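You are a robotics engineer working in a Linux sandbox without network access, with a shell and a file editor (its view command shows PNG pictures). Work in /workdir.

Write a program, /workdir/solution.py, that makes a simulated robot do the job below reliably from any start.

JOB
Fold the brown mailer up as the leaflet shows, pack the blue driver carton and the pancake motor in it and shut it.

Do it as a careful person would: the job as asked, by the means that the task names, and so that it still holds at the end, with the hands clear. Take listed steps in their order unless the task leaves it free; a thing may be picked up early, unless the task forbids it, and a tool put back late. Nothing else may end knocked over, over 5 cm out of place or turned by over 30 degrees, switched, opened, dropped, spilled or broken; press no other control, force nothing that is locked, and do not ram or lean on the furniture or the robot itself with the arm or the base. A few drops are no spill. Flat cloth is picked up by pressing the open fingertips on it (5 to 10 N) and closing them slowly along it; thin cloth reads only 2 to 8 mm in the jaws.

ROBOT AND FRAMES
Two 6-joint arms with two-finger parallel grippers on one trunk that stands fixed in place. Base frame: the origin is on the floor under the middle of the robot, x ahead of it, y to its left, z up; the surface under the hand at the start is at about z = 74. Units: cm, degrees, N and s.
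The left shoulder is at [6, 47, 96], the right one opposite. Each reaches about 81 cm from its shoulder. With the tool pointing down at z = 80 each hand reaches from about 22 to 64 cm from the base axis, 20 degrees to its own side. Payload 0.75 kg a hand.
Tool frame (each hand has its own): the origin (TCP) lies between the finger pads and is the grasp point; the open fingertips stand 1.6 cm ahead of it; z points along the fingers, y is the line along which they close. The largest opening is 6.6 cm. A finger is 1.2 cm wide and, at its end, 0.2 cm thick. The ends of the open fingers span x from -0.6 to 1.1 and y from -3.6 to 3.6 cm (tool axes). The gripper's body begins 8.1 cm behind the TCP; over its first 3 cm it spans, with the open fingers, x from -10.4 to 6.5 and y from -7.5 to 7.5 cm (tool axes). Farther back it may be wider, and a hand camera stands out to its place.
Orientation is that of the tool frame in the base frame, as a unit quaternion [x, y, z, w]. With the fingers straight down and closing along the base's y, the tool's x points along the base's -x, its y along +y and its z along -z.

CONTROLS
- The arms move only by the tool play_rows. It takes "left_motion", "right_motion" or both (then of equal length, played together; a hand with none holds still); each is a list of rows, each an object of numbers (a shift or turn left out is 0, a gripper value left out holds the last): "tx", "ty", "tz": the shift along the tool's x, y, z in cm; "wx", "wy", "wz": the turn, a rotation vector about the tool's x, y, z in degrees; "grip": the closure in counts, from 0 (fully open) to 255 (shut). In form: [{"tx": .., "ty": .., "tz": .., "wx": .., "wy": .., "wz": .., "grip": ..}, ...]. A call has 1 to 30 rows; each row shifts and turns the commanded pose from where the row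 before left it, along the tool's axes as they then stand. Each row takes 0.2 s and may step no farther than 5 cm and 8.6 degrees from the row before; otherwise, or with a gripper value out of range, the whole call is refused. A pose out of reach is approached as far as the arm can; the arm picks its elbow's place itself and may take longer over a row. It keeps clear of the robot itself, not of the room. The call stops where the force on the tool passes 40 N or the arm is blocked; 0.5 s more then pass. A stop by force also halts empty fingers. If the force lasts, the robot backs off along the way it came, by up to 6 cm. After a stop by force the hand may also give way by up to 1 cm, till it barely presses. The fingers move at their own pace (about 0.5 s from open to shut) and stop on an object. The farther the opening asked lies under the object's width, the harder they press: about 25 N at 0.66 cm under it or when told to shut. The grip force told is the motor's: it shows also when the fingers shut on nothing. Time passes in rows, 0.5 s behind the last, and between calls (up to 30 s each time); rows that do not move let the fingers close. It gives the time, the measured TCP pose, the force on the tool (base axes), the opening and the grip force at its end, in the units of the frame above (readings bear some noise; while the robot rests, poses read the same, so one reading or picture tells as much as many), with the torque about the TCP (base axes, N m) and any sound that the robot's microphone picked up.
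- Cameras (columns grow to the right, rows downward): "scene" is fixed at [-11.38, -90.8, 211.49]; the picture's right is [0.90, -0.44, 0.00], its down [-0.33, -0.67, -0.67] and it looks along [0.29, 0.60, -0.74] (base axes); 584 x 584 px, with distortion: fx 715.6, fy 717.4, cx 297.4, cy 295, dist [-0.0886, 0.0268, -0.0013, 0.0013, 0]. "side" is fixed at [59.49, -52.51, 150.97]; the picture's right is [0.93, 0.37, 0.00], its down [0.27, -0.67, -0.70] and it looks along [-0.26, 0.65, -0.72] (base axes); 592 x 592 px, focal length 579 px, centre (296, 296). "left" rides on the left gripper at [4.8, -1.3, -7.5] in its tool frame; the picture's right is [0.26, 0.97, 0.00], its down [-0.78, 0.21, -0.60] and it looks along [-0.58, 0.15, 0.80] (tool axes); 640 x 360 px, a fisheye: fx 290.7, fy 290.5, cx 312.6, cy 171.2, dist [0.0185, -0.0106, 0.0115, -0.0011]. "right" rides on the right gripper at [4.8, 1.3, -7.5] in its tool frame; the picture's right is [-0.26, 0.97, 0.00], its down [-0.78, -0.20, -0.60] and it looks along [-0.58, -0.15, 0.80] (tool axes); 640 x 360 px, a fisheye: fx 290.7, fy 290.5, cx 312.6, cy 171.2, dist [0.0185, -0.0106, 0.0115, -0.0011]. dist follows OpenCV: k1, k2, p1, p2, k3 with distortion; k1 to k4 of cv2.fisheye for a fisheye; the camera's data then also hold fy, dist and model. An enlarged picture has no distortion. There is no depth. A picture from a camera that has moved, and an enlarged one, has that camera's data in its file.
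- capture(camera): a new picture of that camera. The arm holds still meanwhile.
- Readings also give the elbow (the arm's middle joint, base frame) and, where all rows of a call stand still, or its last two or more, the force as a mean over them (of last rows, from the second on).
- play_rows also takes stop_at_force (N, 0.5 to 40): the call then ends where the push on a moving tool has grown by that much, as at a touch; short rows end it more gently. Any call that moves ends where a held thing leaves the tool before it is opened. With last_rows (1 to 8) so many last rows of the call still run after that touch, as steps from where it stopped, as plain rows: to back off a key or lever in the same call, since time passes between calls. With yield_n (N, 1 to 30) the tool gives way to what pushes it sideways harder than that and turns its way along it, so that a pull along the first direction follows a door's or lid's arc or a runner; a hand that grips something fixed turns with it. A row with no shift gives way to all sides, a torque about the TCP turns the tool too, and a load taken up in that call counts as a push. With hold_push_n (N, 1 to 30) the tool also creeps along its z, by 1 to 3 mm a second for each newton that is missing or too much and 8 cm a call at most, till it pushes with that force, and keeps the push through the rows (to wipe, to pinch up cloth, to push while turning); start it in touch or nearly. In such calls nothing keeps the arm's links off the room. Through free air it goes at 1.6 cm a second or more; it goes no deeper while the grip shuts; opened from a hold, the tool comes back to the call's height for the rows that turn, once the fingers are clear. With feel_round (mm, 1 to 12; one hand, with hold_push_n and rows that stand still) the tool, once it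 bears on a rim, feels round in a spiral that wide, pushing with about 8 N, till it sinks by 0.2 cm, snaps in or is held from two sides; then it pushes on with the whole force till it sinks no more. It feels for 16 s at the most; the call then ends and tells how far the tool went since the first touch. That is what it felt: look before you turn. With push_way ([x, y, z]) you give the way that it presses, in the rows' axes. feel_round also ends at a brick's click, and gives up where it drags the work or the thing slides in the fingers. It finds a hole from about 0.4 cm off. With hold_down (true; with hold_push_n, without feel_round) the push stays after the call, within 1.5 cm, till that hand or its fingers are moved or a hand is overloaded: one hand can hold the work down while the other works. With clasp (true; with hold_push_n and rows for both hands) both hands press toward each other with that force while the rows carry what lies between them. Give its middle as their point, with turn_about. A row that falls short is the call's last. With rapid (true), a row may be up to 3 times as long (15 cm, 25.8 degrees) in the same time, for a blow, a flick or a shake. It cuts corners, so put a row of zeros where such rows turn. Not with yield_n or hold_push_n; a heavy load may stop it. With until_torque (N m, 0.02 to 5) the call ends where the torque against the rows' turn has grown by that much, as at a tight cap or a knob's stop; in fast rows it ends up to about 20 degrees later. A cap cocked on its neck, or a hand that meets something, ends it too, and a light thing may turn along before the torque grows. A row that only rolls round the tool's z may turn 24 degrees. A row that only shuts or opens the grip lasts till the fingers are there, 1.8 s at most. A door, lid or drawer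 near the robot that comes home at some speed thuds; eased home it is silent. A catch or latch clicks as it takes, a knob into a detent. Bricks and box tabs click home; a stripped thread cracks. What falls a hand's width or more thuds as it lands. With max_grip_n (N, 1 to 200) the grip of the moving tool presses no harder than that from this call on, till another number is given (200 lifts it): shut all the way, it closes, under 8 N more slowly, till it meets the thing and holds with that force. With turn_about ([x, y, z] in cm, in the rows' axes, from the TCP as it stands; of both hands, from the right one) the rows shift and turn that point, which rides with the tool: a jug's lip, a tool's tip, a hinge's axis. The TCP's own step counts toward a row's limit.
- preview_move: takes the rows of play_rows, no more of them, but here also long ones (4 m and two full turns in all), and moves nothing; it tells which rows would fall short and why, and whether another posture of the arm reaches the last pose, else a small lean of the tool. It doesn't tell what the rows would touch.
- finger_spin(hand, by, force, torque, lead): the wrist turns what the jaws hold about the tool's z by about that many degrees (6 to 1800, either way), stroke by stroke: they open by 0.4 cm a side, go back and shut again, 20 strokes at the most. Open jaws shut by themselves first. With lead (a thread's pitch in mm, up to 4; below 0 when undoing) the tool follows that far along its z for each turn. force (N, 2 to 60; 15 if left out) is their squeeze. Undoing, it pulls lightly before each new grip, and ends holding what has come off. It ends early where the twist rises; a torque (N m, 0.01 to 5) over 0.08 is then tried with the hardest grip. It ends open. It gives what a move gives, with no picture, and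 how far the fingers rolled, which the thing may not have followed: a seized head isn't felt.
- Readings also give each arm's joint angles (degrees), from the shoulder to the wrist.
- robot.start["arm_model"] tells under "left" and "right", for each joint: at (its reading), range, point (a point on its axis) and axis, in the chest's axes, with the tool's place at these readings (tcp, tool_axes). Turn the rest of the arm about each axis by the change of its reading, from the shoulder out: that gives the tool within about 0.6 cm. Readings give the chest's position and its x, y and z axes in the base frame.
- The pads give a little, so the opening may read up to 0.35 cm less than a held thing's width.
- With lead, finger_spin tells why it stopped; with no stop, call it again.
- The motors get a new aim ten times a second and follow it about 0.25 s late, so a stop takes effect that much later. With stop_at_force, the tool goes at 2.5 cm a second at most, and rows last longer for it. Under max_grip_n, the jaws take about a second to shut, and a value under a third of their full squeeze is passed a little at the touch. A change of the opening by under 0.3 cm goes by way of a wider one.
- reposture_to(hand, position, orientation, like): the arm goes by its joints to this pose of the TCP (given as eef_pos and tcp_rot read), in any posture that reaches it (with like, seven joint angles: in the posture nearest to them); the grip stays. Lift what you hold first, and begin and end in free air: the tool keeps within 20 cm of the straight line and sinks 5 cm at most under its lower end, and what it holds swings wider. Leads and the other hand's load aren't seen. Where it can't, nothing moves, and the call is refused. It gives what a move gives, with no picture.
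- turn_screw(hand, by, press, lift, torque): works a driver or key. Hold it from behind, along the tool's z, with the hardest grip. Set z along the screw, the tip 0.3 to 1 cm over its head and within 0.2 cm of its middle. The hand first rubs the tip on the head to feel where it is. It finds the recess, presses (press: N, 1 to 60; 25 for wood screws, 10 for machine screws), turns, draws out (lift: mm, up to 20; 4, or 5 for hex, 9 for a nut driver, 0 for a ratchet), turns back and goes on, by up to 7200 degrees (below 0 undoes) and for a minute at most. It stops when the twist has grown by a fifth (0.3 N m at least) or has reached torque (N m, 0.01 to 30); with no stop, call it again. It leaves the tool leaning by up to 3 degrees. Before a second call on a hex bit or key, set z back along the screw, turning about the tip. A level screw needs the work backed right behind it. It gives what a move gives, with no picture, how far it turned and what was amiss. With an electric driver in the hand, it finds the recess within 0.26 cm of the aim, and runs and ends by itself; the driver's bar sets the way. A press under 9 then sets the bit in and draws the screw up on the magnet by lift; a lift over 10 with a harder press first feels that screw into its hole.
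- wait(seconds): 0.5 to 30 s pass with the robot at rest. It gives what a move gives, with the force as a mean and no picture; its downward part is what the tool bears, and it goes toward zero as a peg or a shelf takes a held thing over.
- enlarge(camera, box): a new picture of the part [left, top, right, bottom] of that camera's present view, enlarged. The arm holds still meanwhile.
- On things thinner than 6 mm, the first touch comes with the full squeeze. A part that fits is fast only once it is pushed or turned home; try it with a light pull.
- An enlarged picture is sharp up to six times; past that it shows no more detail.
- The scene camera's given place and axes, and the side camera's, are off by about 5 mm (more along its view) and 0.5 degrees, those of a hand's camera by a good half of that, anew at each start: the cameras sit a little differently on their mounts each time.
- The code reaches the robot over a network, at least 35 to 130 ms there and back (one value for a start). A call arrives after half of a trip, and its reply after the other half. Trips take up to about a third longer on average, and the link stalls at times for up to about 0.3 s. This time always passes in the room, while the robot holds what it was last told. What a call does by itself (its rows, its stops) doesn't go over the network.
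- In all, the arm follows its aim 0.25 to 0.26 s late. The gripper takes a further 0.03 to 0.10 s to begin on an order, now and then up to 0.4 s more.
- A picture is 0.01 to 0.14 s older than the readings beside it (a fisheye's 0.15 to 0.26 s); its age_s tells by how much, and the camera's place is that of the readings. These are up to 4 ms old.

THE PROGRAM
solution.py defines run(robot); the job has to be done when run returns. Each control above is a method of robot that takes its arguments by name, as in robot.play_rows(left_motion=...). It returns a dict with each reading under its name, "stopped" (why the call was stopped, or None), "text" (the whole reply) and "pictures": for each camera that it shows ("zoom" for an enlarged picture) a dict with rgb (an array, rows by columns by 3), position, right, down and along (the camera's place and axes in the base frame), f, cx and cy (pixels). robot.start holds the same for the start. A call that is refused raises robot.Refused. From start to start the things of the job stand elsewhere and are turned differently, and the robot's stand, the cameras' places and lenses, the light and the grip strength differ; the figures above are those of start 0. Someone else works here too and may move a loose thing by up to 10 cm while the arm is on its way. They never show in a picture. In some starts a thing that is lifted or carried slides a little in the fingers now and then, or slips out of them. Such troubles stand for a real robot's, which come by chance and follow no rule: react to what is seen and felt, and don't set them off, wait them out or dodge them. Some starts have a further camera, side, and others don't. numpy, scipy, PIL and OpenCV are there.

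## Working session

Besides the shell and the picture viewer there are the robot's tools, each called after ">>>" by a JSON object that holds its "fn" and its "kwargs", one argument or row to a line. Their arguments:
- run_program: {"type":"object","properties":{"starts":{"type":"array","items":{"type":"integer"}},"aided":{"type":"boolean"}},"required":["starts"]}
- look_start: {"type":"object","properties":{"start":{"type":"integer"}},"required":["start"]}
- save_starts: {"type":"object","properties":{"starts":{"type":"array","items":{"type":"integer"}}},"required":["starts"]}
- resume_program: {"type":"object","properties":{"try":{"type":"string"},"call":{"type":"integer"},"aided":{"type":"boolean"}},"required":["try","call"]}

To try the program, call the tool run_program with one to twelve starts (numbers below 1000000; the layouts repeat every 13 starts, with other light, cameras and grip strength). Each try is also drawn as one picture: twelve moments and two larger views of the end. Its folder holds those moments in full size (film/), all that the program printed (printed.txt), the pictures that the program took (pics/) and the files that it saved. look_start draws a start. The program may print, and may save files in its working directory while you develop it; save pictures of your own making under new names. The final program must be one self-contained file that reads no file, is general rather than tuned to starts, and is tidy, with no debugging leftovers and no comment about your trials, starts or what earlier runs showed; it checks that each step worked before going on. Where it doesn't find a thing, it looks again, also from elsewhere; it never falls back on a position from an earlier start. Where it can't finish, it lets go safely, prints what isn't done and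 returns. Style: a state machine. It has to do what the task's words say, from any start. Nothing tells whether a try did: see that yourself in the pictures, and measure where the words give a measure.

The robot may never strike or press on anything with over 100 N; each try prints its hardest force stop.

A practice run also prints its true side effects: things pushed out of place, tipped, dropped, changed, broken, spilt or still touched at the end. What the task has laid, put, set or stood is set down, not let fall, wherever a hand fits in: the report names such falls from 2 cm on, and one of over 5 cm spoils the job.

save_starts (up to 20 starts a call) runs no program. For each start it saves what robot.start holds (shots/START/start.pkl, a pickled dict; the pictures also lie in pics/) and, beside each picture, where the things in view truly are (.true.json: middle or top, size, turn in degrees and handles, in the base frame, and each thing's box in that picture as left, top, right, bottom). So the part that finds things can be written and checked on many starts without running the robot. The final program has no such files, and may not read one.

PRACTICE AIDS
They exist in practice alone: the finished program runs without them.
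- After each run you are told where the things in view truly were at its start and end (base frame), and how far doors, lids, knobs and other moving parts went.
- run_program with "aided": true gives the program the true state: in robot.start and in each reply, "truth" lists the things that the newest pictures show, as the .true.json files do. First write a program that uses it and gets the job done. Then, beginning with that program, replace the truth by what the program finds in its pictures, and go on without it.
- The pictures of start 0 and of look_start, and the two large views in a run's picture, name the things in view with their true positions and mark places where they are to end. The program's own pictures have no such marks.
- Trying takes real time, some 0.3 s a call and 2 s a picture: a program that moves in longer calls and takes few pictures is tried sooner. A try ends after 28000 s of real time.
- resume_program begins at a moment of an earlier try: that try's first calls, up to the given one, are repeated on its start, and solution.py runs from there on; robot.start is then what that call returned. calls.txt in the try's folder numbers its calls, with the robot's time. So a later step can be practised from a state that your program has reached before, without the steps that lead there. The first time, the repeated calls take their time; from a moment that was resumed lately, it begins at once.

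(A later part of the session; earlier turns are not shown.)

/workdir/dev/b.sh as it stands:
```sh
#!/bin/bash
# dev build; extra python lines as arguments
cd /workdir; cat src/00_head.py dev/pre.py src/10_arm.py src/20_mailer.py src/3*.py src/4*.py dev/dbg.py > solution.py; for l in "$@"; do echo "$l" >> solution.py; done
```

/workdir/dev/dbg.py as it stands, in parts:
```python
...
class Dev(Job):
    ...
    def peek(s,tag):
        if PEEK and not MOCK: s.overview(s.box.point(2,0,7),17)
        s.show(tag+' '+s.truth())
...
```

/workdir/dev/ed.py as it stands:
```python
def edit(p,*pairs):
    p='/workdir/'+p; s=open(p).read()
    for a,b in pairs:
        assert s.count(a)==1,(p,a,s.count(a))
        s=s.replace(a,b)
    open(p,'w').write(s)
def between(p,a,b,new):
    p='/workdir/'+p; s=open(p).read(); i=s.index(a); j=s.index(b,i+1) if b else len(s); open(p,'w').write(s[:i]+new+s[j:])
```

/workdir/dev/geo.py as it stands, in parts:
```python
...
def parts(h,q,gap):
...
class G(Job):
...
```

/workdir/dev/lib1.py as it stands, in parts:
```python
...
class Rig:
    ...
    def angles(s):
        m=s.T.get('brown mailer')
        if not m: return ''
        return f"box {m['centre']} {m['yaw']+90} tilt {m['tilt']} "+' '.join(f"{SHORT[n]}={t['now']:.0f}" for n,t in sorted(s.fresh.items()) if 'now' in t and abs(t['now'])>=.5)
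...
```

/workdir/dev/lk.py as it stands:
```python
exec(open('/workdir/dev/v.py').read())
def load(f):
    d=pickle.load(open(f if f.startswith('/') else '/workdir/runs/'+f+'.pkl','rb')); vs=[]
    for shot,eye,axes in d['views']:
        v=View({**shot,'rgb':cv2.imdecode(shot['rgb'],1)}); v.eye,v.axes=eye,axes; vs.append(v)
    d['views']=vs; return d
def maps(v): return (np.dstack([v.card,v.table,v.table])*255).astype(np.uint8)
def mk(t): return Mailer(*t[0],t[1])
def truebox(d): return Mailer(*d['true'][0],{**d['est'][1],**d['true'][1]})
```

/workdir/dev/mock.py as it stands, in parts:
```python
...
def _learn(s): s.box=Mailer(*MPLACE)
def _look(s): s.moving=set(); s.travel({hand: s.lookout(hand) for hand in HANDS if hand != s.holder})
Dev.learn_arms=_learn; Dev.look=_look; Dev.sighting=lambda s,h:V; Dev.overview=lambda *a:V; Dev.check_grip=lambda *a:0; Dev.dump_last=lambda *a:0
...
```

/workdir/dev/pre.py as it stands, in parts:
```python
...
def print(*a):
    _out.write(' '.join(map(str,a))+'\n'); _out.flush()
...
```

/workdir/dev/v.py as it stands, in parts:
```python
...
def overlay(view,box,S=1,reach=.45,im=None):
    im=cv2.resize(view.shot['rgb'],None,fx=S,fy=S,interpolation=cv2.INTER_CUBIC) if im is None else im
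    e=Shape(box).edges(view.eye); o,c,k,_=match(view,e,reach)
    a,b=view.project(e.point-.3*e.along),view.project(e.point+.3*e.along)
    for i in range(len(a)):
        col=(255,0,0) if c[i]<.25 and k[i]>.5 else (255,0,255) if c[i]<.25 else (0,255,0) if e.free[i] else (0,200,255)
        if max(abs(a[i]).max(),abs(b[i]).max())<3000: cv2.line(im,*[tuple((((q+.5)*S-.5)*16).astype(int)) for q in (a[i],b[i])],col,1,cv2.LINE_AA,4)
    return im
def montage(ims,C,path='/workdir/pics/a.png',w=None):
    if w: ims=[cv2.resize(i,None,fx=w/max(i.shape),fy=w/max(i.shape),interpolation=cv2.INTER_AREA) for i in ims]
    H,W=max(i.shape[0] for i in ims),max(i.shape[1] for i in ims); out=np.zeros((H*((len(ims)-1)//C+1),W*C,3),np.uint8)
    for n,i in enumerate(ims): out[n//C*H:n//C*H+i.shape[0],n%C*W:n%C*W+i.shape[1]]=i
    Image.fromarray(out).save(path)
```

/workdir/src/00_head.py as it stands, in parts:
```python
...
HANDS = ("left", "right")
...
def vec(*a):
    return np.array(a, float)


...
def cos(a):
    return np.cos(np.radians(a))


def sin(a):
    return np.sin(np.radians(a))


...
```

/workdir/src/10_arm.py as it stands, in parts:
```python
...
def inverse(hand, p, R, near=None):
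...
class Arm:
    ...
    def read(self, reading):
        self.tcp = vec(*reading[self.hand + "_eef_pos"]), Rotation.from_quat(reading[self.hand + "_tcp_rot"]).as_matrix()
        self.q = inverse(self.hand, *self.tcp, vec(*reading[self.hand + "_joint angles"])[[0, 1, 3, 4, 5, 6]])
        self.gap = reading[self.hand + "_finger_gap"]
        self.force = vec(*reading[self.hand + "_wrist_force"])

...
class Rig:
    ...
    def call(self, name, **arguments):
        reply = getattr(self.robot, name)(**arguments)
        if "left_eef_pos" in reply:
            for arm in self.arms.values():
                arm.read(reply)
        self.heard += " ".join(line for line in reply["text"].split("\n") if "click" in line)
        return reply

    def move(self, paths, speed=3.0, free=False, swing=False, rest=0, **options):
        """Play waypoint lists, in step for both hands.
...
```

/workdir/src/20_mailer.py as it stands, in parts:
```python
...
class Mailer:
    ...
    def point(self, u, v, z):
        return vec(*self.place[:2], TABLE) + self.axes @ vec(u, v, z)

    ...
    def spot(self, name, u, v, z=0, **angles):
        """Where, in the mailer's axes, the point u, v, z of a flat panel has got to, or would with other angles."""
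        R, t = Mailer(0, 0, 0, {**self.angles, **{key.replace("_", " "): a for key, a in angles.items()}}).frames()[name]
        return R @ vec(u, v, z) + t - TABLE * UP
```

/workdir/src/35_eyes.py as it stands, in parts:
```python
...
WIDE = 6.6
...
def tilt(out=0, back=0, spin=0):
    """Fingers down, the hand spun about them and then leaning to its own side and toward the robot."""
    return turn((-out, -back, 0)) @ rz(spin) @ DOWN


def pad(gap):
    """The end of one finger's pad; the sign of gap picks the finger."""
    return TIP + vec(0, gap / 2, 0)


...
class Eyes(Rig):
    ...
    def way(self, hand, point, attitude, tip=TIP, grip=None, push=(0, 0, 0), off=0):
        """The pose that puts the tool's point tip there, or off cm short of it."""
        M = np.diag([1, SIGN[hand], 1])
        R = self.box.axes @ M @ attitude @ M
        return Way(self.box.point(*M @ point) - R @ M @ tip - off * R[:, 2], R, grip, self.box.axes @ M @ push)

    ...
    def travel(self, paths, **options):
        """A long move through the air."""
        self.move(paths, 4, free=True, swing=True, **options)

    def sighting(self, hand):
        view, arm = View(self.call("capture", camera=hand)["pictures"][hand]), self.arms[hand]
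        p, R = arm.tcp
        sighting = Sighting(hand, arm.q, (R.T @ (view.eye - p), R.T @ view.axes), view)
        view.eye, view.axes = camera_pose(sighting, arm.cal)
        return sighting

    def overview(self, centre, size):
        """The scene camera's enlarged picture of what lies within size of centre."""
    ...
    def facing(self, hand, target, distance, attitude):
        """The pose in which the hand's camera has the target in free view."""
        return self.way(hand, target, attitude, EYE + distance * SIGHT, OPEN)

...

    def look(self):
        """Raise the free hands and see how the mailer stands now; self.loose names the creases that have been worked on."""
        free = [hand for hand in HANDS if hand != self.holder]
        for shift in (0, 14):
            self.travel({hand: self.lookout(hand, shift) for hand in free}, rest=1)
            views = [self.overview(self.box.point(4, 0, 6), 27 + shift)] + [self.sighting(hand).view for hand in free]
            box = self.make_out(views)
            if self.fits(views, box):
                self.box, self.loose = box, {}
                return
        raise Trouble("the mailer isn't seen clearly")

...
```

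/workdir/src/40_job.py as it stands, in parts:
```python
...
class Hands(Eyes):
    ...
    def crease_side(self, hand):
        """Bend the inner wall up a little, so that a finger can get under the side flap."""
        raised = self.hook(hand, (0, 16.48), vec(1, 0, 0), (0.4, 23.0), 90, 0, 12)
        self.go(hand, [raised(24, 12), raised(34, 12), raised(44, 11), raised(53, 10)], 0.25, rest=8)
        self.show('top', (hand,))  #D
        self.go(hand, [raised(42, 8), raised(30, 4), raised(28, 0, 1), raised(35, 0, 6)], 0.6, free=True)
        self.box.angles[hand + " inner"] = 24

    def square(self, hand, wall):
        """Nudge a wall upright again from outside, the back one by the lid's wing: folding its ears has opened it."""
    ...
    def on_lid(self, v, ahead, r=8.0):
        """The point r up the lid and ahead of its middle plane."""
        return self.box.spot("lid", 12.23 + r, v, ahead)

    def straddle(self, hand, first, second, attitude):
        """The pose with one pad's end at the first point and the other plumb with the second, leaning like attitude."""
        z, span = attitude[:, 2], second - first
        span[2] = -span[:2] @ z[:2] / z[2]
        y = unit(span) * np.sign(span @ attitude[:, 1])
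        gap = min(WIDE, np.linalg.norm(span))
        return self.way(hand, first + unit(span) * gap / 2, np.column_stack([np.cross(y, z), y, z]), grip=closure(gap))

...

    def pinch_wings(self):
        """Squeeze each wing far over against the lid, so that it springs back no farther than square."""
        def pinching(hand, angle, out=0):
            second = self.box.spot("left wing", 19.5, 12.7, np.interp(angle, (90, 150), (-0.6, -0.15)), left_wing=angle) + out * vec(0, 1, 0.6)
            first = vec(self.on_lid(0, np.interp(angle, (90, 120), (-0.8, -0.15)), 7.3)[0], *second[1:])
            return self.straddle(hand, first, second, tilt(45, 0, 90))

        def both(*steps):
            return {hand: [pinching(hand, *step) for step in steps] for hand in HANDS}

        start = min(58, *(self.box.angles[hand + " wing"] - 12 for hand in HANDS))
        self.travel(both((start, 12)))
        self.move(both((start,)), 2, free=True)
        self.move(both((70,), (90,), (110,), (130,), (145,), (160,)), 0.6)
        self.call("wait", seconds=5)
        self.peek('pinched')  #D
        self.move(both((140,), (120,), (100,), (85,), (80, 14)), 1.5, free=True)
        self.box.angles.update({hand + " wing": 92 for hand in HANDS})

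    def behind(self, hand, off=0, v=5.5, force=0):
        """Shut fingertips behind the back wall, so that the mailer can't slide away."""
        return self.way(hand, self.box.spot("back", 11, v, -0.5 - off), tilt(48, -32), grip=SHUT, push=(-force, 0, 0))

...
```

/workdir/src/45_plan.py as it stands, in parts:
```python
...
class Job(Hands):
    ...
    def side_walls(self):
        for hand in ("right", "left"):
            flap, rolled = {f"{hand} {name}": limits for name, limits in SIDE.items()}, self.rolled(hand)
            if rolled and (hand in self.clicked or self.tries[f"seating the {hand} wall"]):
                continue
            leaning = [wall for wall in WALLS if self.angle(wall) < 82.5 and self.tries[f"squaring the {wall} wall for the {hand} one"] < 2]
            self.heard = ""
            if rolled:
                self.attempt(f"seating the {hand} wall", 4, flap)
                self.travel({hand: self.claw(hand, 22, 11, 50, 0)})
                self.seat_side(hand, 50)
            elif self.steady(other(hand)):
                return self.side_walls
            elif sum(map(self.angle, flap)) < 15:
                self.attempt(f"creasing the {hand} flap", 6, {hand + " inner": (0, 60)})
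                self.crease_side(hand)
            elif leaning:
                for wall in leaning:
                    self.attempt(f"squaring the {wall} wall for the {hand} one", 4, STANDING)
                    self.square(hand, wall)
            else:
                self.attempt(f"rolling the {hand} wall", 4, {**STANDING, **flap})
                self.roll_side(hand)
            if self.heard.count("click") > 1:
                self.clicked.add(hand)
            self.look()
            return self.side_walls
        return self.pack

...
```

```bash
cd /workdir && cat > /tmp/t1.py <<'EOF'
exec(open('/workdir/dev/geo.py').read())
def m(place,angle,r):
    g=G(place); att=tilt(np.interp(angle,(70,150),(6,28)),np.interp(angle,(0,40,100,150),(20,22,10,2)),-90)
    w=g.way('right',vec(-5.9-r*cos(angle),7,r*sin(angle)),att,pad(-WIDE))
    q=inverse('right',w.p,w.R); X=np.vstack(list(parts('right',q,6.6).values())); return np.maximum(X[:,0]-17.7,X[:,2]-85).min()
for p in ((34.6,7.5,22.5),(35.2,6.8,22.5),(35.5,6.6,22.5),(34.5,7.5,22),(35.2,7.6,22.5)):
    print(p,[round(m(vec(*p),a,r),2) for a,r in ((15,9),(3,7.2),(20,7.6),(3,6.6),(3,6.2),(25,7.2),(3,5.3))])
EOF
python3 /tmp/t1.py; grep -h -B3 -A1 "under \[" runs/09[38]*/out.txt | grep "under\|LOOK" | cut -c1-200 | head -40
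```

```text
(34.6, 7.5, 22.5) [np.float64(-1.09), np.float64(-0.41), np.float64(-0.09), np.float64(0.14), np.float64(0.51), np.float64(0.45), np.float64(1.34)]
(35.2, 6.8, 22.5) [np.float64(-0.69), np.float64(0.19), np.float64(0.47), np.float64(0.74), np.float64(1.11), np.float64(0.88), np.float64(1.94)]
(35.5, 6.6, 22.5) [np.float64(-0.42), np.float64(0.49), np.float64(0.61), np.float64(1.04), np.float64(1.41), np.float64(1.14), np.float64(2.24)]
(34.5, 7.5, 22) [np.float64(-1.3), np.float64(-0.63), np.float64(-0.18), np.float64(-0.07), np.float64(0.3), np.float64(0.23), np.float64(1.13)]
(35.2, 7.6, 22.5) [np.float64(-0.69), np.float64(0.19), np.float64(0.47), np.float64(0.74), np.float64(1.11), np.float64(0.88), np.float64(1.94)]
[110 220s 312r] LOOK6 [35.15  8.13 25.64] d[-0.08 -0.11  0.06] err[0.1  0.03 0.85] fit 497/661/0 floor=0 B=19 lid=0
[114 235s] under [-10.73   7.06   0.24] | l e=[-0.06  0.12  0.01] F=[ 2 -1 12] | r e=[-0.15 -0.13 -0.01] F=[-5 -8  3]
[84 172s 260r] LOOK4 [35.06  8.22 22.6 ] d[ 0.01 -0.04  0.06] err[-0.02  0.05  0.38] fit 408/578/0 floor=0 B=19 lid=0
[88 186s] under [-10.59   7.     0.22] | l e=[-0.08  0.1   0.07] F=[-3  2 15] | r e=[-0.04 -0.02 -0.03] F=[-4 -8  3]
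[84 167s 246r] LOOK4 [35.41  8.92 22.97] d[ 0.06  0.08 -0.08] err[ 0.05 -0.07  0.19] fit 525/650/0 floor=0 B=18 lid=0
[88 181s] under [-10.58   7.02   0.21] | l e=[-0.15  0.1   0.05] F=[-6  4 15] | r e=[-0.04 -0.05 -0.03] F=[-5 -8  3]
[94 186s 292r] LOOK5 [35.43  7.95 24.47] d[ 0.09  0.11 -0.1 ] err[ 0.02 -0.    0.49] fit 528/664/0 floor=-0 B=19 lid=0
[98 200s] under [-10.5    7.02   0.21] | l e=[0.08 0.16 0.05] F=[-6  6 14] | r e=[ 0.04 -0.01 -0.03] F=[-3 -8  3]
[92 187s 293r] LOOK4 [35.15  8.52 22.9 ] d[-0.04 -0.07  0.06] err[ 0.04  0.   -0.08] fit 472/602/0 floor=0 B=19 lid=0
[96 200s] under [-10.55   6.99   0.36] | l e=[0.05 0.08 0.09] F=[ 0 -1 13] | r e=[-0.03  0.    0.13] F=[-5 -9  3]
[116 229s 376r] LOOK6 [35.19  8.91 23.93] d[ 0.01  0.09 -0.  ] err[ 0.01 -0.03  0.14] fit 510/636/0 floor=-0 B=19 lid=1
[120 242s] under [-10.67   6.97   0.26] | l e=[-0.03  0.08  0.02] F=[ 2 -1 13] | r e=[-0.13 -0.02  0.01] F=[-4 -8  3]
[84 166s 308r] LOOK4 [34.83  7.65 23.23] d[ 0.02 -0.    0.07] err[ 0.03  0.01 -0.16] fit 461/600/0 floor=0 B=19 lid=0
[88 180s] under [-14.62   7.14   2.34] | l e=[ 0.03  0.07 -0.  ] F=[ 1  0 13] | r e=[-3.72 -1.73  2.11] F=[0 1 2]
[104 212s 375r] LOOK5 [35.08  7.37 23.18] d[ 0.25 -0.27 -0.06] err[-0.01 -0.05  0.79] fit 470/603/0 floor=0 F=1 B=17 lid=-0 Lfe=-0 Rfe=0
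[108 226s] under [-10.51   7.08   0.29] | l e=[-0.03  0.09 -0.02] F=[ 0  0 13] | r e=[ 0.07 -0.07  0.04] F=[-4 -7  2]
[119 237s 385r] LOOK5 [35.27  8.13 23.25] d[ 0.09  0.26 -0.16] err[-0.01  0.11 -0.5 ] fit 525/651/0 floor=0 B=18 lid=-0
[123 250s] under [-10.67   7.09   0.22] | l e=[-0.04  0.    0.1 ] F=[-1  1 17] | r e=[-0.09 -0.14 -0.02] F=[-4 -8  3]
[95 195s 337r] LOOK5 [35.25  7.75 23.28] d[0.05 0.04 0.1 ] err[-0.01 -0.   -0.04] fit 411/636/0 floor=0 B=19 lid=1
[99 209s] under [-10.41   7.27   0.42] | l e=[0.   0.   0.06] F=[-3  3 12] | r e=[ 0.21 -0.17  0.18] F=[-4 -8  2]
[115 232s 362r] LOOK7 [35.27  8.69 24.13] d[ 0.04  0.03 -0.09] err[0.09 0.02 0.48] fit 422/568/0 floor=0 B=19 lid=0
[119 245s] under [-10.59   6.9    0.31] | l e=[ 0.1  0.1 -0. ] F=[-2  2 10] | r e=[-0.09  0.09  0.06] F=[-5 -8  3]
[96 185s 306r] LOOK4 [35.5   7.84 25.06] d[-0.    0.02  0.06] err[-0.04 -0.06  0.55] fit 514/645/0 floor=0 B=18 lid=0
[100 199s] under [-10.51   7.04   0.35] | l e=[0.04 0.04 0.09] F=[-8  4 14] | r e=[ 0.05 -0.03  0.1 ] F=[-4 -9  4]
[104 201s] under [-14.48   7.36   2.86] | l e=[-0.18  0.16  0.04] F=[-5  5 13] | r e=[-3.52 -1.83  2.62] F=[0 0 3]
[126 248s] under [-14.5    7.42   2.83] | l e=[-0.21  0.09  0.04] F=[ 2  0 14] | r e=[-3.51 -1.89  2.58] F=[0 0 4]
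[149 300s] under [-14.49   7.4    2.82] | l e=[-0.2   0.    0.05] F=[ 1  0 15] | r e=[-3.53 -1.87  2.6 ] F=[0 2 3]
[173 353s] under [-14.61   7.42   2.72] | l e=[-0.21 -0.04  0.05] F=[-1  2 13] | r e=[-3.6  -1.93  2.46] F=[0 0 2]
[199 409s] under [-10.5    7.05   0.34] | l e=[-0.27 -0.03  0.04] F=[-4  2 13] | r e=[ 0.05 -0.02  0.09] F=[-3 -8  4]
[84 168s 301r] LOOK4 [34.83  8.38 23.85] d[ 0.1   0.17 -0.08] err[-0.01 -0.04 -0.58] fit 532/659/0 floor=0 B=18 lid=0
[88 182s] under [-10.67   6.95   0.24] | l e=[-0.08  0.03  0.05] F=[-1  0 15] | r e=[-0.14 -0.01 -0.  ] F=[-4 -7  4]
[89 183s] under [-14.37   7.33   2.66] | l e=[-0.15  0.18  0.07] F=[-4  2 18] | r e=[-3.46 -1.74  2.44] F=[ 0 -1  3]
[105 215s 355r] LOOK5 [34.77  7.49 22.08] d[ 0.09 -0.15 -0.06] err[0.05 0.02 0.13] fit 517/649/0 floor=-0 F=-1 B=17 lid=0 Lfe=-0 Rfe=1
[109 228s] under [-14.61   7.24   2.69] | l e=[-0.09  0.22  0.08] F=[-7  5 15] | r e=[-3.71 -1.77  2.46] F=[1 1 3]
[129 274s] under [-14.52   7.34   2.65] | l e=[-0.15  0.15  0.1 ] F=[ 2 -2 10] | r e=[-3.58 -1.8   2.41] F=[0 0 2]
[150 322s] under [-14.73   7.2    2.65] | l e=[-0.26  0.12  0.07] F=[-7  6 16] | r e=[-3.83 -1.74  2.41] F=[1 1 2]
[172 375s] under [-10.73   6.92   0.18] | l e=[-0.17  0.1   0.08] F=[-4  2 14] | r e=[-0.19 -0.   -0.08] F=[-4 -8  3]
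```

```bash
cd /workdir && cat > /tmp/e2.py <<'EOF'
exec(open('dev/ed.py').read())
between('src/40_job.py','    def pinch_wings','    def behind','''    def pinch_wings(self):
        """Squeeze each wing far over against the lid, so that it springs back no farther than square."""
        def pinching(hand, angle, slack=0, out=0):
            second = self.box.spot("left wing", 19.5, 12.7, np.interp(angle, (90, 150), (-0.6, -0.15)), left_wing=angle) + (-slack, out, 0.8 * out)
            first = vec(self.on_lid(0, np.interp(angle, (90, 120), (-0.8, -0.15)), 7.3)[0], *second[1:])
            return self.straddle(hand, first, second, tilt(45, 0, 90))

        def both(*steps):
            return {hand: [pinching(hand, *step) for step in steps] for hand in HANDS}

        start = min(58, *(self.box.angles[hand + " wing"] - 12 for hand in HANDS))
        self.travel(both((start, 0, 12)))
        self.move(both((start,)), 2, free=True)
        self.move(both((70,), (90,), (110,), (130,), (145,), (160,)), 0.6)
        self.call("wait", seconds=5)
        self.peek('pinched')  #D
        self.move(both((160, 0.8), (140, 0.4), (120, 0.4), (100, 0.4), (85, 0.4), (80, 3)), 0.4, rest=3)
        self.peek('opened')  #D
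        self.move(both((80, 3, 12)), 2, free=True)
        self.box.angles.update({hand + " wing": 92 for hand in HANDS})

''')
edit('src/35_eyes.py',
('''    def look(self):
        """Raise the free hands and see how the mailer stands now; self.loose names the creases that have been worked on."""
''','''    def side_view(self, hand):
        """A picture of a side flap from beyond its end, in which its slope shows."""
        self.travel({hand: self.facing(hand, vec(0, 19, 1), 22, tilt(52, 5))}, rest=1)
        return self.sighting(hand).view

    def look(self, *taken):
        """Raise the free hands and see how the mailer stands now; self.loose names the creases that have been worked on."""
'''),
('views = [self.overview(self.box.point(4, 0, 6), 27 + shift)] + [self.sighting(hand).view for hand in free]',
 'views = [self.overview(self.box.point(4, 0, 6), 27 + shift), *(self.sighting(hand).view for hand in free), *taken]'))
edit('src/45_plan.py',
('''                self.crease_side(hand)
''','''                self.crease_side(hand)
                self.look(self.side_view(hand))
                return self.side_walls
'''))
edit('dev/mock.py',('def _look(s):','def _look(s,*a):'))
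EOF
python3 /tmp/e2.py; dev/b.sh; FROM=ears P=36,0,0 python3 dev/mock.py | grep -v '^\[' | cut -c1-220
```

```text
3 enter:996/hold:986 [ 54  26  95   8  38 139] r rail-tuck 1.2
5 hold:987/press:975 [ 54  38  97  13  24 134] r rail-front 0.7
--- folding the left front ear 1
--- folding the left back ear 1
15 ears:1604/fold_ear:1207 [  37   41  114  128   47 -154] l fingers-left wing 0.7; l rail-left wing 0.5; l d405-left wing 0.7
23 hold:987/press:975 [ 54  38  97  13  24 134] l rail-front 0.7
--- folding the right front ear 1
--- folding the right back ear 1
33 ears:1604/fold_ear:1207 [  37   41  113  127   46 -152] r rail-right wing 0.5
--- creasing the right flap 1
--- squaring the front wall for the right one 1
--- squaring the back wall for the right one 1
--- rolling the right wall 1
58 side_walls:1636/roll_side:1251 [ 17  34 129  99  45 -75] r rail-table 0.9
59 side_walls:1636/roll_side:1252 [ 33  35 120 114  49 -69] r rail-table 1.0
60 side_walls:1636/roll_side:1256 [ 58  37  81  13  33 139] l rail-lid 0.4; l rail-tuck 0.4
61 side_walls:1636/roll_side:1257 [ 60  50  74  14  27 139] [ 33  36 120 114  49 -70] l rail-lid 0.4; l rail-tuck 0.5; hands 0.4; l rail-front 0.6
62 side_walls:1636/roll_side:1261 [ 60  51  74  15  26 138] [ 33  36 120 114  49 -70] l rail-front 0.1; l rail-lid 0.7; hands 0.5
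63 side_walls:1636/roll_side:1263 [ 30  28 123 108  49 -65] hands 1.0
64 roll_side:1264/seat_side:1274 [ 35  30 120 108  43 -61] hands 0.9
65 roll_side:1264/seat_side:1275 [ 35  32 119 109  43 -63] hands 0.8
66 roll_side:1264/seat_side:1279 [ 60  51  74  14  27 139] [ 35  32 119 109  43 -63] l rail-front 0.1; hands 0.7; l rail-lid 0.7
67 roll_side:1264/seat_side:1280 [ 35  32 119 109  43 -63] hands 0.7
68 roll_side:1264/seat_side:1279 [ 60  51  74  14  27 139] [ 35  32 119 109  43 -63] l rail-front 0.4; l rail-lid 0.7; hands 0.7
69 roll_side:1264/seat_side:1280 [ 35  32 119 109  43 -63] hands 0.7
70 roll_side:1264/seat_side:1282 [ 13  18 132  89  54 -61] hands 0.7
71 side_walls:1636/roll_side:1265 [ 31   0 127  22  38 105] l rail-front 0.2; l rail-lid 0.4; l d405-left front ear 0.5; l rail-tuck 0.5
--- seating the right wall 1
82 enter:996/hold:986 [ 54  26  95   8  38 139] r rail-tuck 0.5
83 hold:987/press:974 [ 54  38  97  12  25 134] r rail-lid 0.6; r rail-tuck 0.6; r rail-right wing 0.6; r fingers-right top 0.4; r fingers-right inner 0.3; r fingers-right front ear 0.6
84 hold:987/press:975 [ 54  38  97  13  24 134] r fingers-right front ear 0.6; r fingers-right top 0.4; r fingers-right inner 0.2; r rail-front 0.7
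--- creasing the left flap 1
--- rolling the left wall 1
96 side_walls:1636/roll_side:1251 [ 17  34 129  99  45 -75] l rail-table 0.9
97 side_walls:1636/roll_side:1252 [ 33  35 120 114  49 -69] l rail-table 1.0
98 side_walls:1636/roll_side:1256 [ 58  37  81  13  33 139] r fingers-right front ear 0.6; r fingers-right top 0.4; r fingers-right inner 0.2; r rail-lid 0.4; r rail-tuck 0.4
99 side_walls:1636/roll_side:1257 [ 33  36 120 114  49 -70] [ 60  50  74  14  27 139] r rail-lid 0.4; r rail-tuck 0.5; hands 0.4; r rail-front 0.6
100 side_walls:1636/roll_side:1261 [ 33  36 120 114  49 -70] [ 60  51  74  15  26 138] r rail-front 0.1; r rail-lid 0.7; hands 0.5
101 side_walls:1636/roll_side:1263 [ 30  28 123 108  49 -65] hands 1.0
102 roll_side:1264/seat_side:1274 [ 35  30 120 108  43 -61] hands 0.9
103 roll_side:1264/seat_side:1275 [ 35  32 119 109  43 -63] hands 0.8
104 roll_side:1264/seat_side:1279 [ 35  32 119 109  43 -63] [ 60  51  74  14  27 139] r rail-front 0.1; hands 0.7; r rail-lid 0.7
105 roll_side:1264/seat_side:1280 [ 35  32 119 109  43 -63] hands 0.7
106 roll_side:1264/seat_side:1279 [ 35  32 119 109  43 -63] [ 60  51  74  14  27 139] r rail-front 0.4; r rail-lid 0.7; hands 0.7
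107 roll_side:1264/seat_side:1280 [ 35  32 119 109  43 -63] hands 0.7
108 roll_side:1264/seat_side:1282 [ 13  18 132  89  54 -61] hands 0.7
109 side_walls:1636/roll_side:1265 [ 31   0 127  22  38 105] r rail-front 0.2; r rail-lid 0.4; r d405-right front ear 0.4; r d405-right outer 0.5; r d405-right top 0.1; r d405-right inner 0.1; r rail-tuck 0.5
--- seating the left wall 1
--- packing the pancake motor 1
hover pancake motor [ 35. -22.   0.] [ 35. -22.   0.]
127 pack:1653/put_in:1329 [  41   21  121  -10   33 -131] r d405-right wing 0.0
130 pack:1653/put_in:1335 [  59   46   77   -9   53 -116] r fingers-right top 0.5; r fingers-right inner 0.4
--- packing the driver carton 1
hover driver carton [ 35.  35. -20.] [ 35.  35. -20.]
146 pack:1653/put_in:1335 [  59   46   77   -9   53 -116] l fingers-left top 0.7; l fingers-left inner 0.5
--- turning the wings in 1
--- setting the wings 1
--- centring the box 1
167 centred:1676/shove:1052 [ 30  35 129 115  50 -78] [ 37  36 123 120  46 -74] l fingers-left top 0.5
--- creasing the tuck 1
174 shut:1705/crease_tuck:1407 [  73   45  101 -129   78   60] [33 57 68 62 73  3] l wrist-stand 0.2
--- tucking the lid in 1
183 shut:1708/tuck_in:1440 [ 48  38  63  24  65 -50] [34 58 65 62 73  5] r fingers-back 0.6
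184 shut:1708/tuck_in:1442 [ 50  35  70  23  60 -49] [34 58 65 62 73  5] r fingers-back 0.6
185 shut:1708/tuck_in:1445 [ 69  31  96 -34  31   5] [34 57 66 62 73  5] r fingers-back 0.6
--- pressing the lid home 1
DONE 656.6000000000004 144 
time 657 calls 195
```

```bash
cd /workdir && sed -n '/turning the mailer square 1/,/packing the pancake/p' runs/098_start12/out.txt | cut -c1-210
```

```text
--- turning the mailer square 1
[149 357s] dragged [ 0.03 -0.06  0.  ] [-1.09  1.44  0.  ] | l e=[-0.04  0.07  0.08] F=[-8  5  9] | r e=[ 1.01  1.38 -0.11] F=[ 9  7 11]
astray ['left', 'right'] [array([-0.15, -0.1 , -0.73]), array([-0.26,  0.21, -0.56])]
[156 369s 597r] LOOK9 [36.23  1.6   4.46] d[0.23 1.6  4.46] err[-0.06 -0.06 -0.85] fit 567/770/0 F=84 B=83
--- turning the mailer square 2
[160 383s] dragged [-0.15 -0.11  0.  ] [-1.39  1.18  0.  ] | l e=[0.15 0.12 0.08] F=[-7  6  9] | r e=[ 1.31  1.12 -0.09] F=[6 4 9]
astray ['left', 'right'] [array([ 0.13, -0.12, -0.49]), array([-0.03,  0.15, -0.65])]
[167 396s 636r] LOOK10 [35.95  0.51  1.4 ] d[-0.05  0.51  1.4 ] err[-0.04 -0.05  0.09] fit 569/775/0 F=84 B=83
[171 411s] pressed [-1.26  3.31  0.4 ] | r e=[-0.06 -0.02  0.1 ] F=[-4 -5 20]
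[174 412s 655r] LOOK11 [36.05  0.64  1.32] d[ 0.1   0.13 -0.08] err[-0.04 -0.02  0.  ] fit 326/454/0 F=84 B=83
--- folding the left front ear 1
[178 430s] bent | l e=[-0.27 -0.04 -0.11] F=[ 3 -1 -1] | r e=[-0.05  0.01  0.1 ] F=[-2 -3 20]
[182 436s 694r] LOOK12 [36.07  0.66  1.34] d[0.02 0.01 0.02] err[-0.02 -0.1   0.02] fit 344/491/0 F=74 B=83 Lfe=86
--- folding the left back ear 1
[186 454s] bent | l e=[3.15 2.87 0.13] F=[-2 17  7] | r e=[ 0.27 -0.25  0.1 ] F=[-1 -4 21]
[190 460s 736r] LOOK13 [34.92  1.08  8.72] d[-1.15  0.43  7.39] err[ 0.03 -0.07 -0.59] fit 352/448/0 F=74 B=85 Lbe=25
--- folding the left back ear 2
[194 476s] bent | l e=[0.34 0.18 0.04] F=[-4  4  4] | r e=[-0.64  0.38  0.1 ] F=[-4 -2 20]
[198 484s 771r] LOOK14 [34.9   1.1   8.67] d[-0.02  0.01 -0.05] err[-0.09 -0.05 -0.64] fit 373/469/0 F=74 B=75 Lbe=86
[203 502s] pressed [-1.11  3.22  0.58] | l e=[ 0.09 -0.06  0.27] F=[-2  5 22]
[206 509s 804r] LOOK15 [35.15  0.64  8.94] d[ 0.25 -0.46  0.27] err[-0.05 -0.12 -0.37] fit 336/426/0 F=74 B=75
--- folding the right front ear 1
[210 526s] bent | l e=[ 0.11 -0.1   0.27] F=[-2  5 22] | r e=[-0.24  0.03 -0.16] F=[2 0 1]
[214 532s 842r] LOOK16 [35.15  0.59  8.85] d[ 0.   -0.04 -0.09] err[-0.05 -0.06 -0.46] fit 364/462/0 F=71 B=74 Rfe=88
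--- folding the right back ear 1
[218 550s] bent | l e=[ 0.14 -0.11  0.26] F=[-1  5 23] | r e=[ 0.32 -0.14 -0.11] F=[-4 -5  4]
[222 556s 880r] LOOK17 [35.17  0.58  8.86] d[ 0.02 -0.01  0.01] err[-0.03 -0.07 -0.46] fit 386/468/0 F=70 B=71 Rbe=86(-2)
--- creasing the right flap 1
[225 565s] pressed [ 0.36 23.97 -0.08] | r e=[-0.02 -0.07 -0.08] F=[-2  0  7]
[226 570s] at edge [ 0.21 22.8  -0.08] | r e=[-0.18  0.17  0.01] F=[ -1 -14   4]
[227 572s] started [ 0.33 22.43  2.08] | r e=[-0.07  0.05  0.23] F=[  1 -12  -4]
[228 578s] top | r e=[-0.1   0.14  0.16] F=[ 2 -6  0]
[232 586s 920r] LOOK18 [35.2   0.6   9.09] d[0.04 0.02 0.23] err[-0.09 -0.05 -0.23] fit 379/463/0 Ri=22
--- squaring the front wall for the right one 1
--- squaring the back wall for the right one 1
[245 615s 967r] LOOK19 [35.27  0.58  9.33] d[ 0.06 -0.03  0.24] err[-0.03 -0.08  0.01] fit 393/468/0 F=85 B=87
--- rolling the right wall 1
[248 629s] up [35.29  0.65  9.32] t0  | l e=[ 0.23 -0.17  0.26] F=[ 0  3 20] | r e=[ 0.31 -0.13  0.38] F=[-1 -2 11]
[251 641s] rolled [35.2   0.45 11.32] t0  | l e=[ 0.2  -0.11  0.17] F=[-6 17 23] | r e=[-0.09 -0.23 -0.56] F=[ 0 -7  0]
   NOTE 254 heard: click, click
[254 649s] seated | l e=[ 0.22 -0.26  0.17] F=[-3 11 19] | r e=[-0.14 -0.02 -0.29] F=[-4 -3 25]
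[258 665s] seated | l e=[-0.25  0.03 -0.24] F=[ 3 -4 -2] | r e=[-0.31 -0.06 -0.4 ] F=[-7 -5 26]
[263 675s 1067r] LOOK20 [35.1   0.46 10.78] d[-0.17 -0.12  1.45] err[-0.1  -0.09 -0.54] fit 680/857/0 F=86 B=85 Ro=90 Rt=99(+6) Ri=86
[267 697s] pressed [-1.22  3.05  0.4 ] | r e=[-0.07  0.23  0.09] F=[ 2  4 17]
[270 698s 1090r] LOOK21 [35.21  0.57 10.75] d[ 0.11  0.11 -0.03] err[-0.08 -0.09 -0.57] fit 341/437/0 F=86 B=85 Rt=99(+6)
--- creasing the left flap 1
[273 706s] pressed [ 0.51 23.94  0.09] | l e=[0.12 0.08 0.1 ] F=[-1  2 10]
[274 711s] at edge [ 0.53 22.92  0.08] | l e=[ 0.12 -0.06 -0.01] F=[-2 12  4]
[275 714s] started [ 0.65 22.53  1.95] | l e=[ 0.25  0.02 -0.06] F=[-1 11 -5]
[276 720s] top | l e=[-0.19 -0.6   0.16] F=[-1  4 -3]
[280 728s 1136r] LOOK22 [35.28  0.35 10.73] d[ 0.07 -0.22 -0.02] err[-0.01 -0.11 -0.58] fit 338/442/0 Li=15 Rt=99(+6)
--- creasing the left flap 2
[283 736s] pressed [ 0.41 24.08  0.08] | l e=[-0.    0.18  0.07] F=[0 0 8]
[284 741s] at edge [ 0.11 22.4   0.12] | l e=[-0.21 -0.65  0.06] F=[-4 11  4]
[285 743s] started [ 0.26 20.99  2.43] | l e=[ 0.02 -1.32  0.5 ] F=[ 1  3 -6]
[286 749s] top | l e=[-0.33 -0.71  0.07] F=[-1  3 -4]
[290 757s 1181r] LOOK23 [35.35  0.31 10.47] d[ 0.06 -0.04 -0.26] err[-0.05 -0.05 -0.84] fit 331/438/0 Li=20 Rt=99(+6)
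--- rolling the left wall 1
[293 771s] up [35.6   0.26  9.32] t0  | l e=[0.29 0.29 0.2 ] F=[-1  3 10] | r e=[ 0.19 -0.13  0.1 ] F=[ 0 -2 20]
STOP 296 stopped in row 4 (right hand): the force on the tool passed its limit at 40 N (the readings are from after the stop); the commanded pose is now the me
side_walls: stopped in row 4 (right hand): the force on the tool passed its limit at 40 N (the readings are from after the stop)
--- getting over mishaps 1
[301 794s 1248r] LOOK24 [34.98  2.21  3.27] d[-0.37  1.9  -7.21] err[-0.01 -0.04 -0.05] fit 668/860/2 F=85 B=85 Lo=50 Lt=55 Li=36 Rt=99(+7)
[305 817s] pressed [-1.32  3.21  0.42] | r e=[-0.12  0.08  0.11] F=[ 0 -1 20]
[308 819s 1272r] LOOK25 [35.02  2.28  3.22] d[ 0.04  0.06 -0.05] err[-0.07 -0.08 -0.1 ] fit 344/474/0 F=86 B=84 Rt=99(+6)
--- rolling the left wall 2
[311 834s] up [35.08  2.35  3.32] t0  | l e=[ 0.26  0.47 -0.46] F=[1 1 6] | r e=[-0.08  0.08  0.1 ] F=[-2 -3 21]
[314 846s] rolled [33.88  3.55 -9.68] t0  | l e=[ 0.95  1.31 -0.71] F=[ 2 11  3] | r e=[ 0.42 -0.02  0.92] F=[ -4 -17  28]
[317 853s] no click | l e=[-0.35  0.16 -0.38] F=[-4  6 30] | r e=[0.19 0.15 0.78] F=[-1 -9 25]
[319 859s] no click | l e=[-0.2   0.09 -0.36] F=[-4  4 30] | r e=[-0.26  0.27  0.58] F=[ 1 -5 -4]
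[321 865s] seated | l e=[-0.17  0.09 -0.37] F=[-1  2 25] | r e=[-0.3   0.37  0.77] F=[ 2 -6 -4]
[325 881s] seated | l e=[-0.1  -0.35 -0.  ] F=[-3  0 25] | r e=[-0.2  -0.1   0.01] F=[ 5  3 -2]
[330 891s 1387r] LOOK26 [ 34.6    1.81 -10.43] d[ -0.42  -0.47 -13.65] err[-0.09 -0.05 -0.75] fit 597/826/2 F=86 B=85 Lo=65 Lt=3(-51) Li=88(+45) Rt=99(+6)
[335 914s] pressed [-1.33  3.23  0.4 ] | r e=[-0.12  0.08  0.1 ] F=[-3 -3 18]
[338 916s 1416r] LOOK27 [ 34.73   2.   -10.48] d[ 0.13  0.19 -0.04] err[-0.06 -0.05 -0.8 ] fit 283/420/3 F=86 B=85 Lo=65(+15) Rt=99(+6)
--- rolling the left wall 3
[341 930s] up [34.79  2.05 -9.68] t0  | l e=[ 0.16  0.4  -0.36] F=[-3  3  6] | r e=[-0.11  0.09  0.09] F=[-1 -1 20]
[344 942s] rolled [ 33.98   2.35 -15.68] t0  | l e=[-0.02  0.3  -0.69] F=[-2  7  1] | r e=[-0.13  0.34 -0.  ] F=[ -4 -12  17]
   NOTE 347 heard: click, click
[347 949s] seated | l e=[-0.03 -0.   -0.25] F=[-2  1 27] | r e=[-0.21  0.43 -0.02] F=[-2 -8 16]
[351 965s] seated | l e=[-0.19 -0.03 -0.21] F=[-1  0 27] | r e=[-0.17  0.03 -0.06] F=[ 3  4 -1]
[356 975s 1515r] LOOK28 [ 33.93   1.75 -13.74] d[-0.8  -0.24 -3.26] err[-0.05 -0.09 -0.05] fit 618/773/0 F=85 B=85 Lo=90 Lt=92(-2) Li=90(+4) Rt=98(+6)
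--- packing the pancake motor 1
```

```bash
cd /workdir && cat > /tmp/t2.py <<'EOF'
exec(open('/workdir/dev/lk.py').read())
for f in ('098_start12/look11','098_start12/look12','098_start12/look13','098_start11/look11','098_start7/look09'):
    d=load(f); print(f,d['what'],d['est'][0],{k:round(v) for k,v in d['est'][1].items() if abs(v)>1},{k:round(v) for k,v in d['true'][1].items() if abs(v)>1})
d=load('098_start12/look12'); e=load('098_start12/look13')
montage([overlay(v,mk(d['est'])) for v in d['views']]+[overlay(v,mk(e['est'])) for v in e['views']],2,w=700)
EOF
python3 /tmp/t2.py; grep -h -A1 'back ear 1' runs/09[238]*/out.txt | grep bent | cut -c1-140; grep -h -B1 'left back ear 1' runs/09[238]*/out.txt | grep LOOK | cut -c1-150
```

```text
098_start12/look11 turning the mailer square [36.05  0.64  1.32] {'front': 84, 'back': 83, 'lid': 5, 'left front ear': -11, 'left back ear': -8, 'left wing': 1, 'right front ear': -12, 'right back ear': -7} {'front': 84, 'back': 83, 'right front ear': -12, 'right back ear': -8, 'lid': 5, 'left front ear': -12, 'left back ear': -8}
098_start12/look12 folding the left front ear [36.07  0.66  1.34] {'front': 74, 'back': 83, 'lid': 5, 'left front ear': 86, 'left back ear': -8, 'left wing': 1, 'right front ear': -12, 'right back ear': -7} {'front': 75, 'back': 83, 'right front ear': -12, 'right back ear': -8, 'lid': 5, 'left front ear': 87, 'left back ear': -8}
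098_start12/look13 folding the left back ear [34.92  1.08  8.72] {'front': 74, 'back': 85, 'lid': 3, 'left front ear': 85, 'left back ear': 25, 'left wing': 1, 'right front ear': -13, 'right back ear': -6} {'front': 75, 'back': 85, 'right front ear': -12, 'right back ear': -8, 'lid': 3, 'left front ear': 87, 'left back ear': 26}
098_start11/look11 turning the mailer square [35.94  0.93  1.48] {'front': 85, 'back': 83, 'lid': 5, 'left front ear': -13, 'left back ear': -8, 'left inner': 1, 'left wing': 1, 'right front ear': -14, 'right back ear': -8, 'right inner': 1} {'front': 85, 'back': 83, 'right front ear': -14, 'right back ear': -8, 'lid': 5, 'left front ear': -14, 'left back ear': -8}
098_start7/look09 turning the mailer square [36.02  0.68  0.86] {'front': 85, 'back': 84, 'lid': 5, 'left front ear': -15, 'left back ear': -11, 'left wing': 1, 'right front ear': -14, 'right back ear': -11} {'left wing': 1, 'lid': 4, 'left front ear': -15, 'right front ear': -15, 'left back ear': -11, 'right back ear': -11}
[202 483s] bent | l e=[0.33 0.08 0.03] F=[-4  3  4] | r e=[0.01 0.06 0.2 ] F=[ 0 -2 21]
[226 558s] bent | l e=[ 0.06 -0.11  0.17] F=[-2  3 22] | r e=[ 0.29 -0.07 -0.04] F=[-3 -3  4]
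[176 432s] bent | l e=[0.33 0.05 0.03] F=[-2  4  4] | r e=[-0.03  0.08  0.11] F=[ 0 -3 22]
[200 507s] bent | l e=[ 0.04 -0.17  0.3 ] F=[-2  3 23] | r e=[ 0.31 -0.06  0.03] F=[-5 -4  4]
[176 429s] bent | l e=[0.39 0.13 0.08] F=[-3  4  4] | r e=[0.23 0.17 0.24] F=[-2 -2 20]
[200 504s] bent | l e=[ 0.07 -0.26  0.2 ] F=[-2  2 23] | r e=[ 0.35 -0.13 -0.02] F=[-3 -4  4]
[175 420s] bent | l e=[ 0.29  0.05 -0.  ] F=[-4  4  4] | r e=[0.01 0.15 0.18] F=[ 1  0 20]
[199 495s] bent | l e=[-0.09 -0.18  0.22] F=[-3  4 23] | r e=[ 0.32 -0.17  0.02] F=[-4 -5  3]
[183 444s] bent | l e=[0.26 0.05 0.  ] F=[-3  4  3] | r e=[-0.06  0.1   0.18] F=[-2 -3 22]
[207 517s] bent | l e=[ 0.13 -0.11  0.23] F=[-2  2 23] | r e=[0.49 0.01 0.11] F=[-6 -4  4]
[207 481s] bent | l e=[0.29 0.15 0.04] F=[-4  3  4] | r e=[0.1  0.13 0.24] F=[-1 -3 22]
[231 554s] bent | l e=[-0.05 -0.2   0.23] F=[-2  3 22] | r e=[ 0.35 -0.13  0.03] F=[-4 -4  3]
[195 461s] bent | l e=[0.31 0.11 0.03] F=[-4  3  4] | r e=[0.04 0.08 0.18] F=[-2 -5 23]
[219 532s] bent | l e=[-0.04 -0.12  0.17] F=[-3  4 23] | r e=[ 0.36 -0.17 -0.06] F=[-2 -2  3]
[210 493s] bent | l e=[0.29 0.17 0.09] F=[-2  2  4] | r e=[-0.04  0.16  0.16] F=[-1 -2 22]
[235 566s] bent | l e=[ 0.07 -0.23  0.31] F=[-1  1 20] | r e=[ 0.31 -0.1   0.04] F=[-3 -3  3]
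[186 454s] bent | l e=[3.15 2.87 0.13] F=[-2 17  7] | r e=[ 0.27 -0.25  0.1 ] F=[-1 -4 21]
[218 550s] bent | l e=[ 0.14 -0.11  0.26] F=[-1  5 23] | r e=[ 0.32 -0.14 -0.11] F=[-4 -5  4]
[206 493s] bent | l e=[ 0.34  0.06 -0.03] F=[-4  4  4] | r e=[0.12 0.04 0.21] F=[-1 -4 24]
[230 565s] bent | l e=[ 0.   -0.13  0.21] F=[-2  3 24] | r e=[ 0.21 -0.22 -0.06] F=[-4 -3  4]
[187 440s] bent | l e=[0.27 0.09 0.03] F=[-4  4  4] | r e=[-0.04  0.11  0.21] F=[-2 -3 22]
[211 512s] bent | l e=[ 0.07 -0.17  0.29] F=[-2  1 21] | r e=[ 0.33 -0.13 -0.13] F=[-4 -4  4]
[286 643s] bent | l e=[0.34 0.16 0.06] F=[-3  4  4] | r e=[0.03 0.09 0.19] F=[-2 -3 20]
[310 716s] bent | l e=[ 0.07 -0.15  0.25] F=[-3  4 24] | r e=[ 0.28 -0.11  0.06] F=[-4 -3  4]
[175 424s] bent | l e=[0.41 0.2  0.08] F=[-4  4  4] | r e=[0.14 0.21 0.18] F=[ 0  0 20]
[199 497s] bent | l e=[ 0.16 -0.19  0.24] F=[-1  2 22] | r e=[ 0.29 -0.11 -0.04] F=[-3 -4  4]
[261 612s] bent | l e=[ 0.36  0.13 -0.16] F=[-3  4  4] | r e=[-0.06  0.17  0.14] F=[ 0  1 19]
[285 686s] bent | l e=[-0.12 -0.23  0.28] F=[-1  2 23] | r e=[ 0.33 -0.05  0.19] F=[-5 -5  4]
[198 464s 653r] LOOK13 [36.28  0.58  0.82] d[0.03 0.01 0.  ] err[ 0.16 -0.01  1.02] fit 386/459/0 F=75 B=85 Lfe=83(-3)
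[172 414s 615r] LOOK11 [36.13  0.82  0.89] d[ 0.    0.03 -0.02] err[ 0.03  0.05 -0.33] fit 317/387/0 F=75 B=83 Lfe=86(-2)
[172 411s 595r] LOOK11 [36.07  0.63  0.95] d[ 0.01  0.01 -0.01] err[-0.01 -0.07 -0.83] fit 390/445/0 F=76 B=82 Lfe=86
[171 402s 612r] LOOK11 [36.07  1.02  2.47] d[-0.   -0.01 -0.01] err[0.07 0.07 0.49] fit 368/445/0 F=74 B=86 Lfe=85(-2)
[179 427s 631r] LOOK11 [36.16  0.85  0.94] d[0.01 0.02 0.01] err[ 0.16 -0.07 -0.04] fit 414/492/0 F=75 B=83 Lfe=85
[203 464s 730r] LOOK13 [36.25  0.6   0.48] d[0.03 0.02 0.01] err[ 0.05 -0.05 -0.32] fit 393/454/0 F=75 B=83 Lfe=87
[191 444s 730r] LOOK12 [36.34  0.77  0.77] d[0.02 0.04 0.01] err[ 0.01 -0.04  0.38] fit 412/457/0 F=75 B=84 Lfe=86
[206 476s 729r] LOOK12 [35.99  0.91  1.21] d[ 0.04 -0.01 -0.27] err[ 0.04 -0.01 -0.53] fit 377/449/0 F=75 B=83 Lfe=84(-2)
[182 436s 694r] LOOK12 [36.07  0.66  1.34] d[0.02 0.01 0.02] err[-0.02 -0.1   0.02] fit 344/491/0 F=74 B=83 Lfe=86
[202 475s 727r] LOOK14 [35.93  0.71  1.24] d[0.03 0.01 0.03] err[0.1  0.04 0.59] fit 355/406/0 F=75 B=83 Lfe=85(-2)
[183 423s 661r] LOOK11 [36.3   0.69  1.02] d[0.01 0.01 0.03] err[ 0.04 -0.09  0.51] fit 385/447/0 F=75 B=85 Lfe=84(-3)
[282 625s 927r] LOOK15 [36.36  0.51  0.88] d[0.02 0.01 0.01] err[-0.02 -0.02 -0.61] fit 393/466/0 F=75 B=84 Lfe=84(-2)
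[171 407s 655r] LOOK11 [36.05  0.74  0.82] d[ 0.    0.   -0.01] err[-0.05 -0.09 -0.61] fit 410/459/0 F=76 B=84 Lfe=85
[257 595s 890r] LOOK15 [36.55  0.5   0.78] d[-0.01 -0.01  0.  ] err[0.15 0.03 0.83] fit 355/449/0 F=73 B=84 Lfe=85(-2)
```

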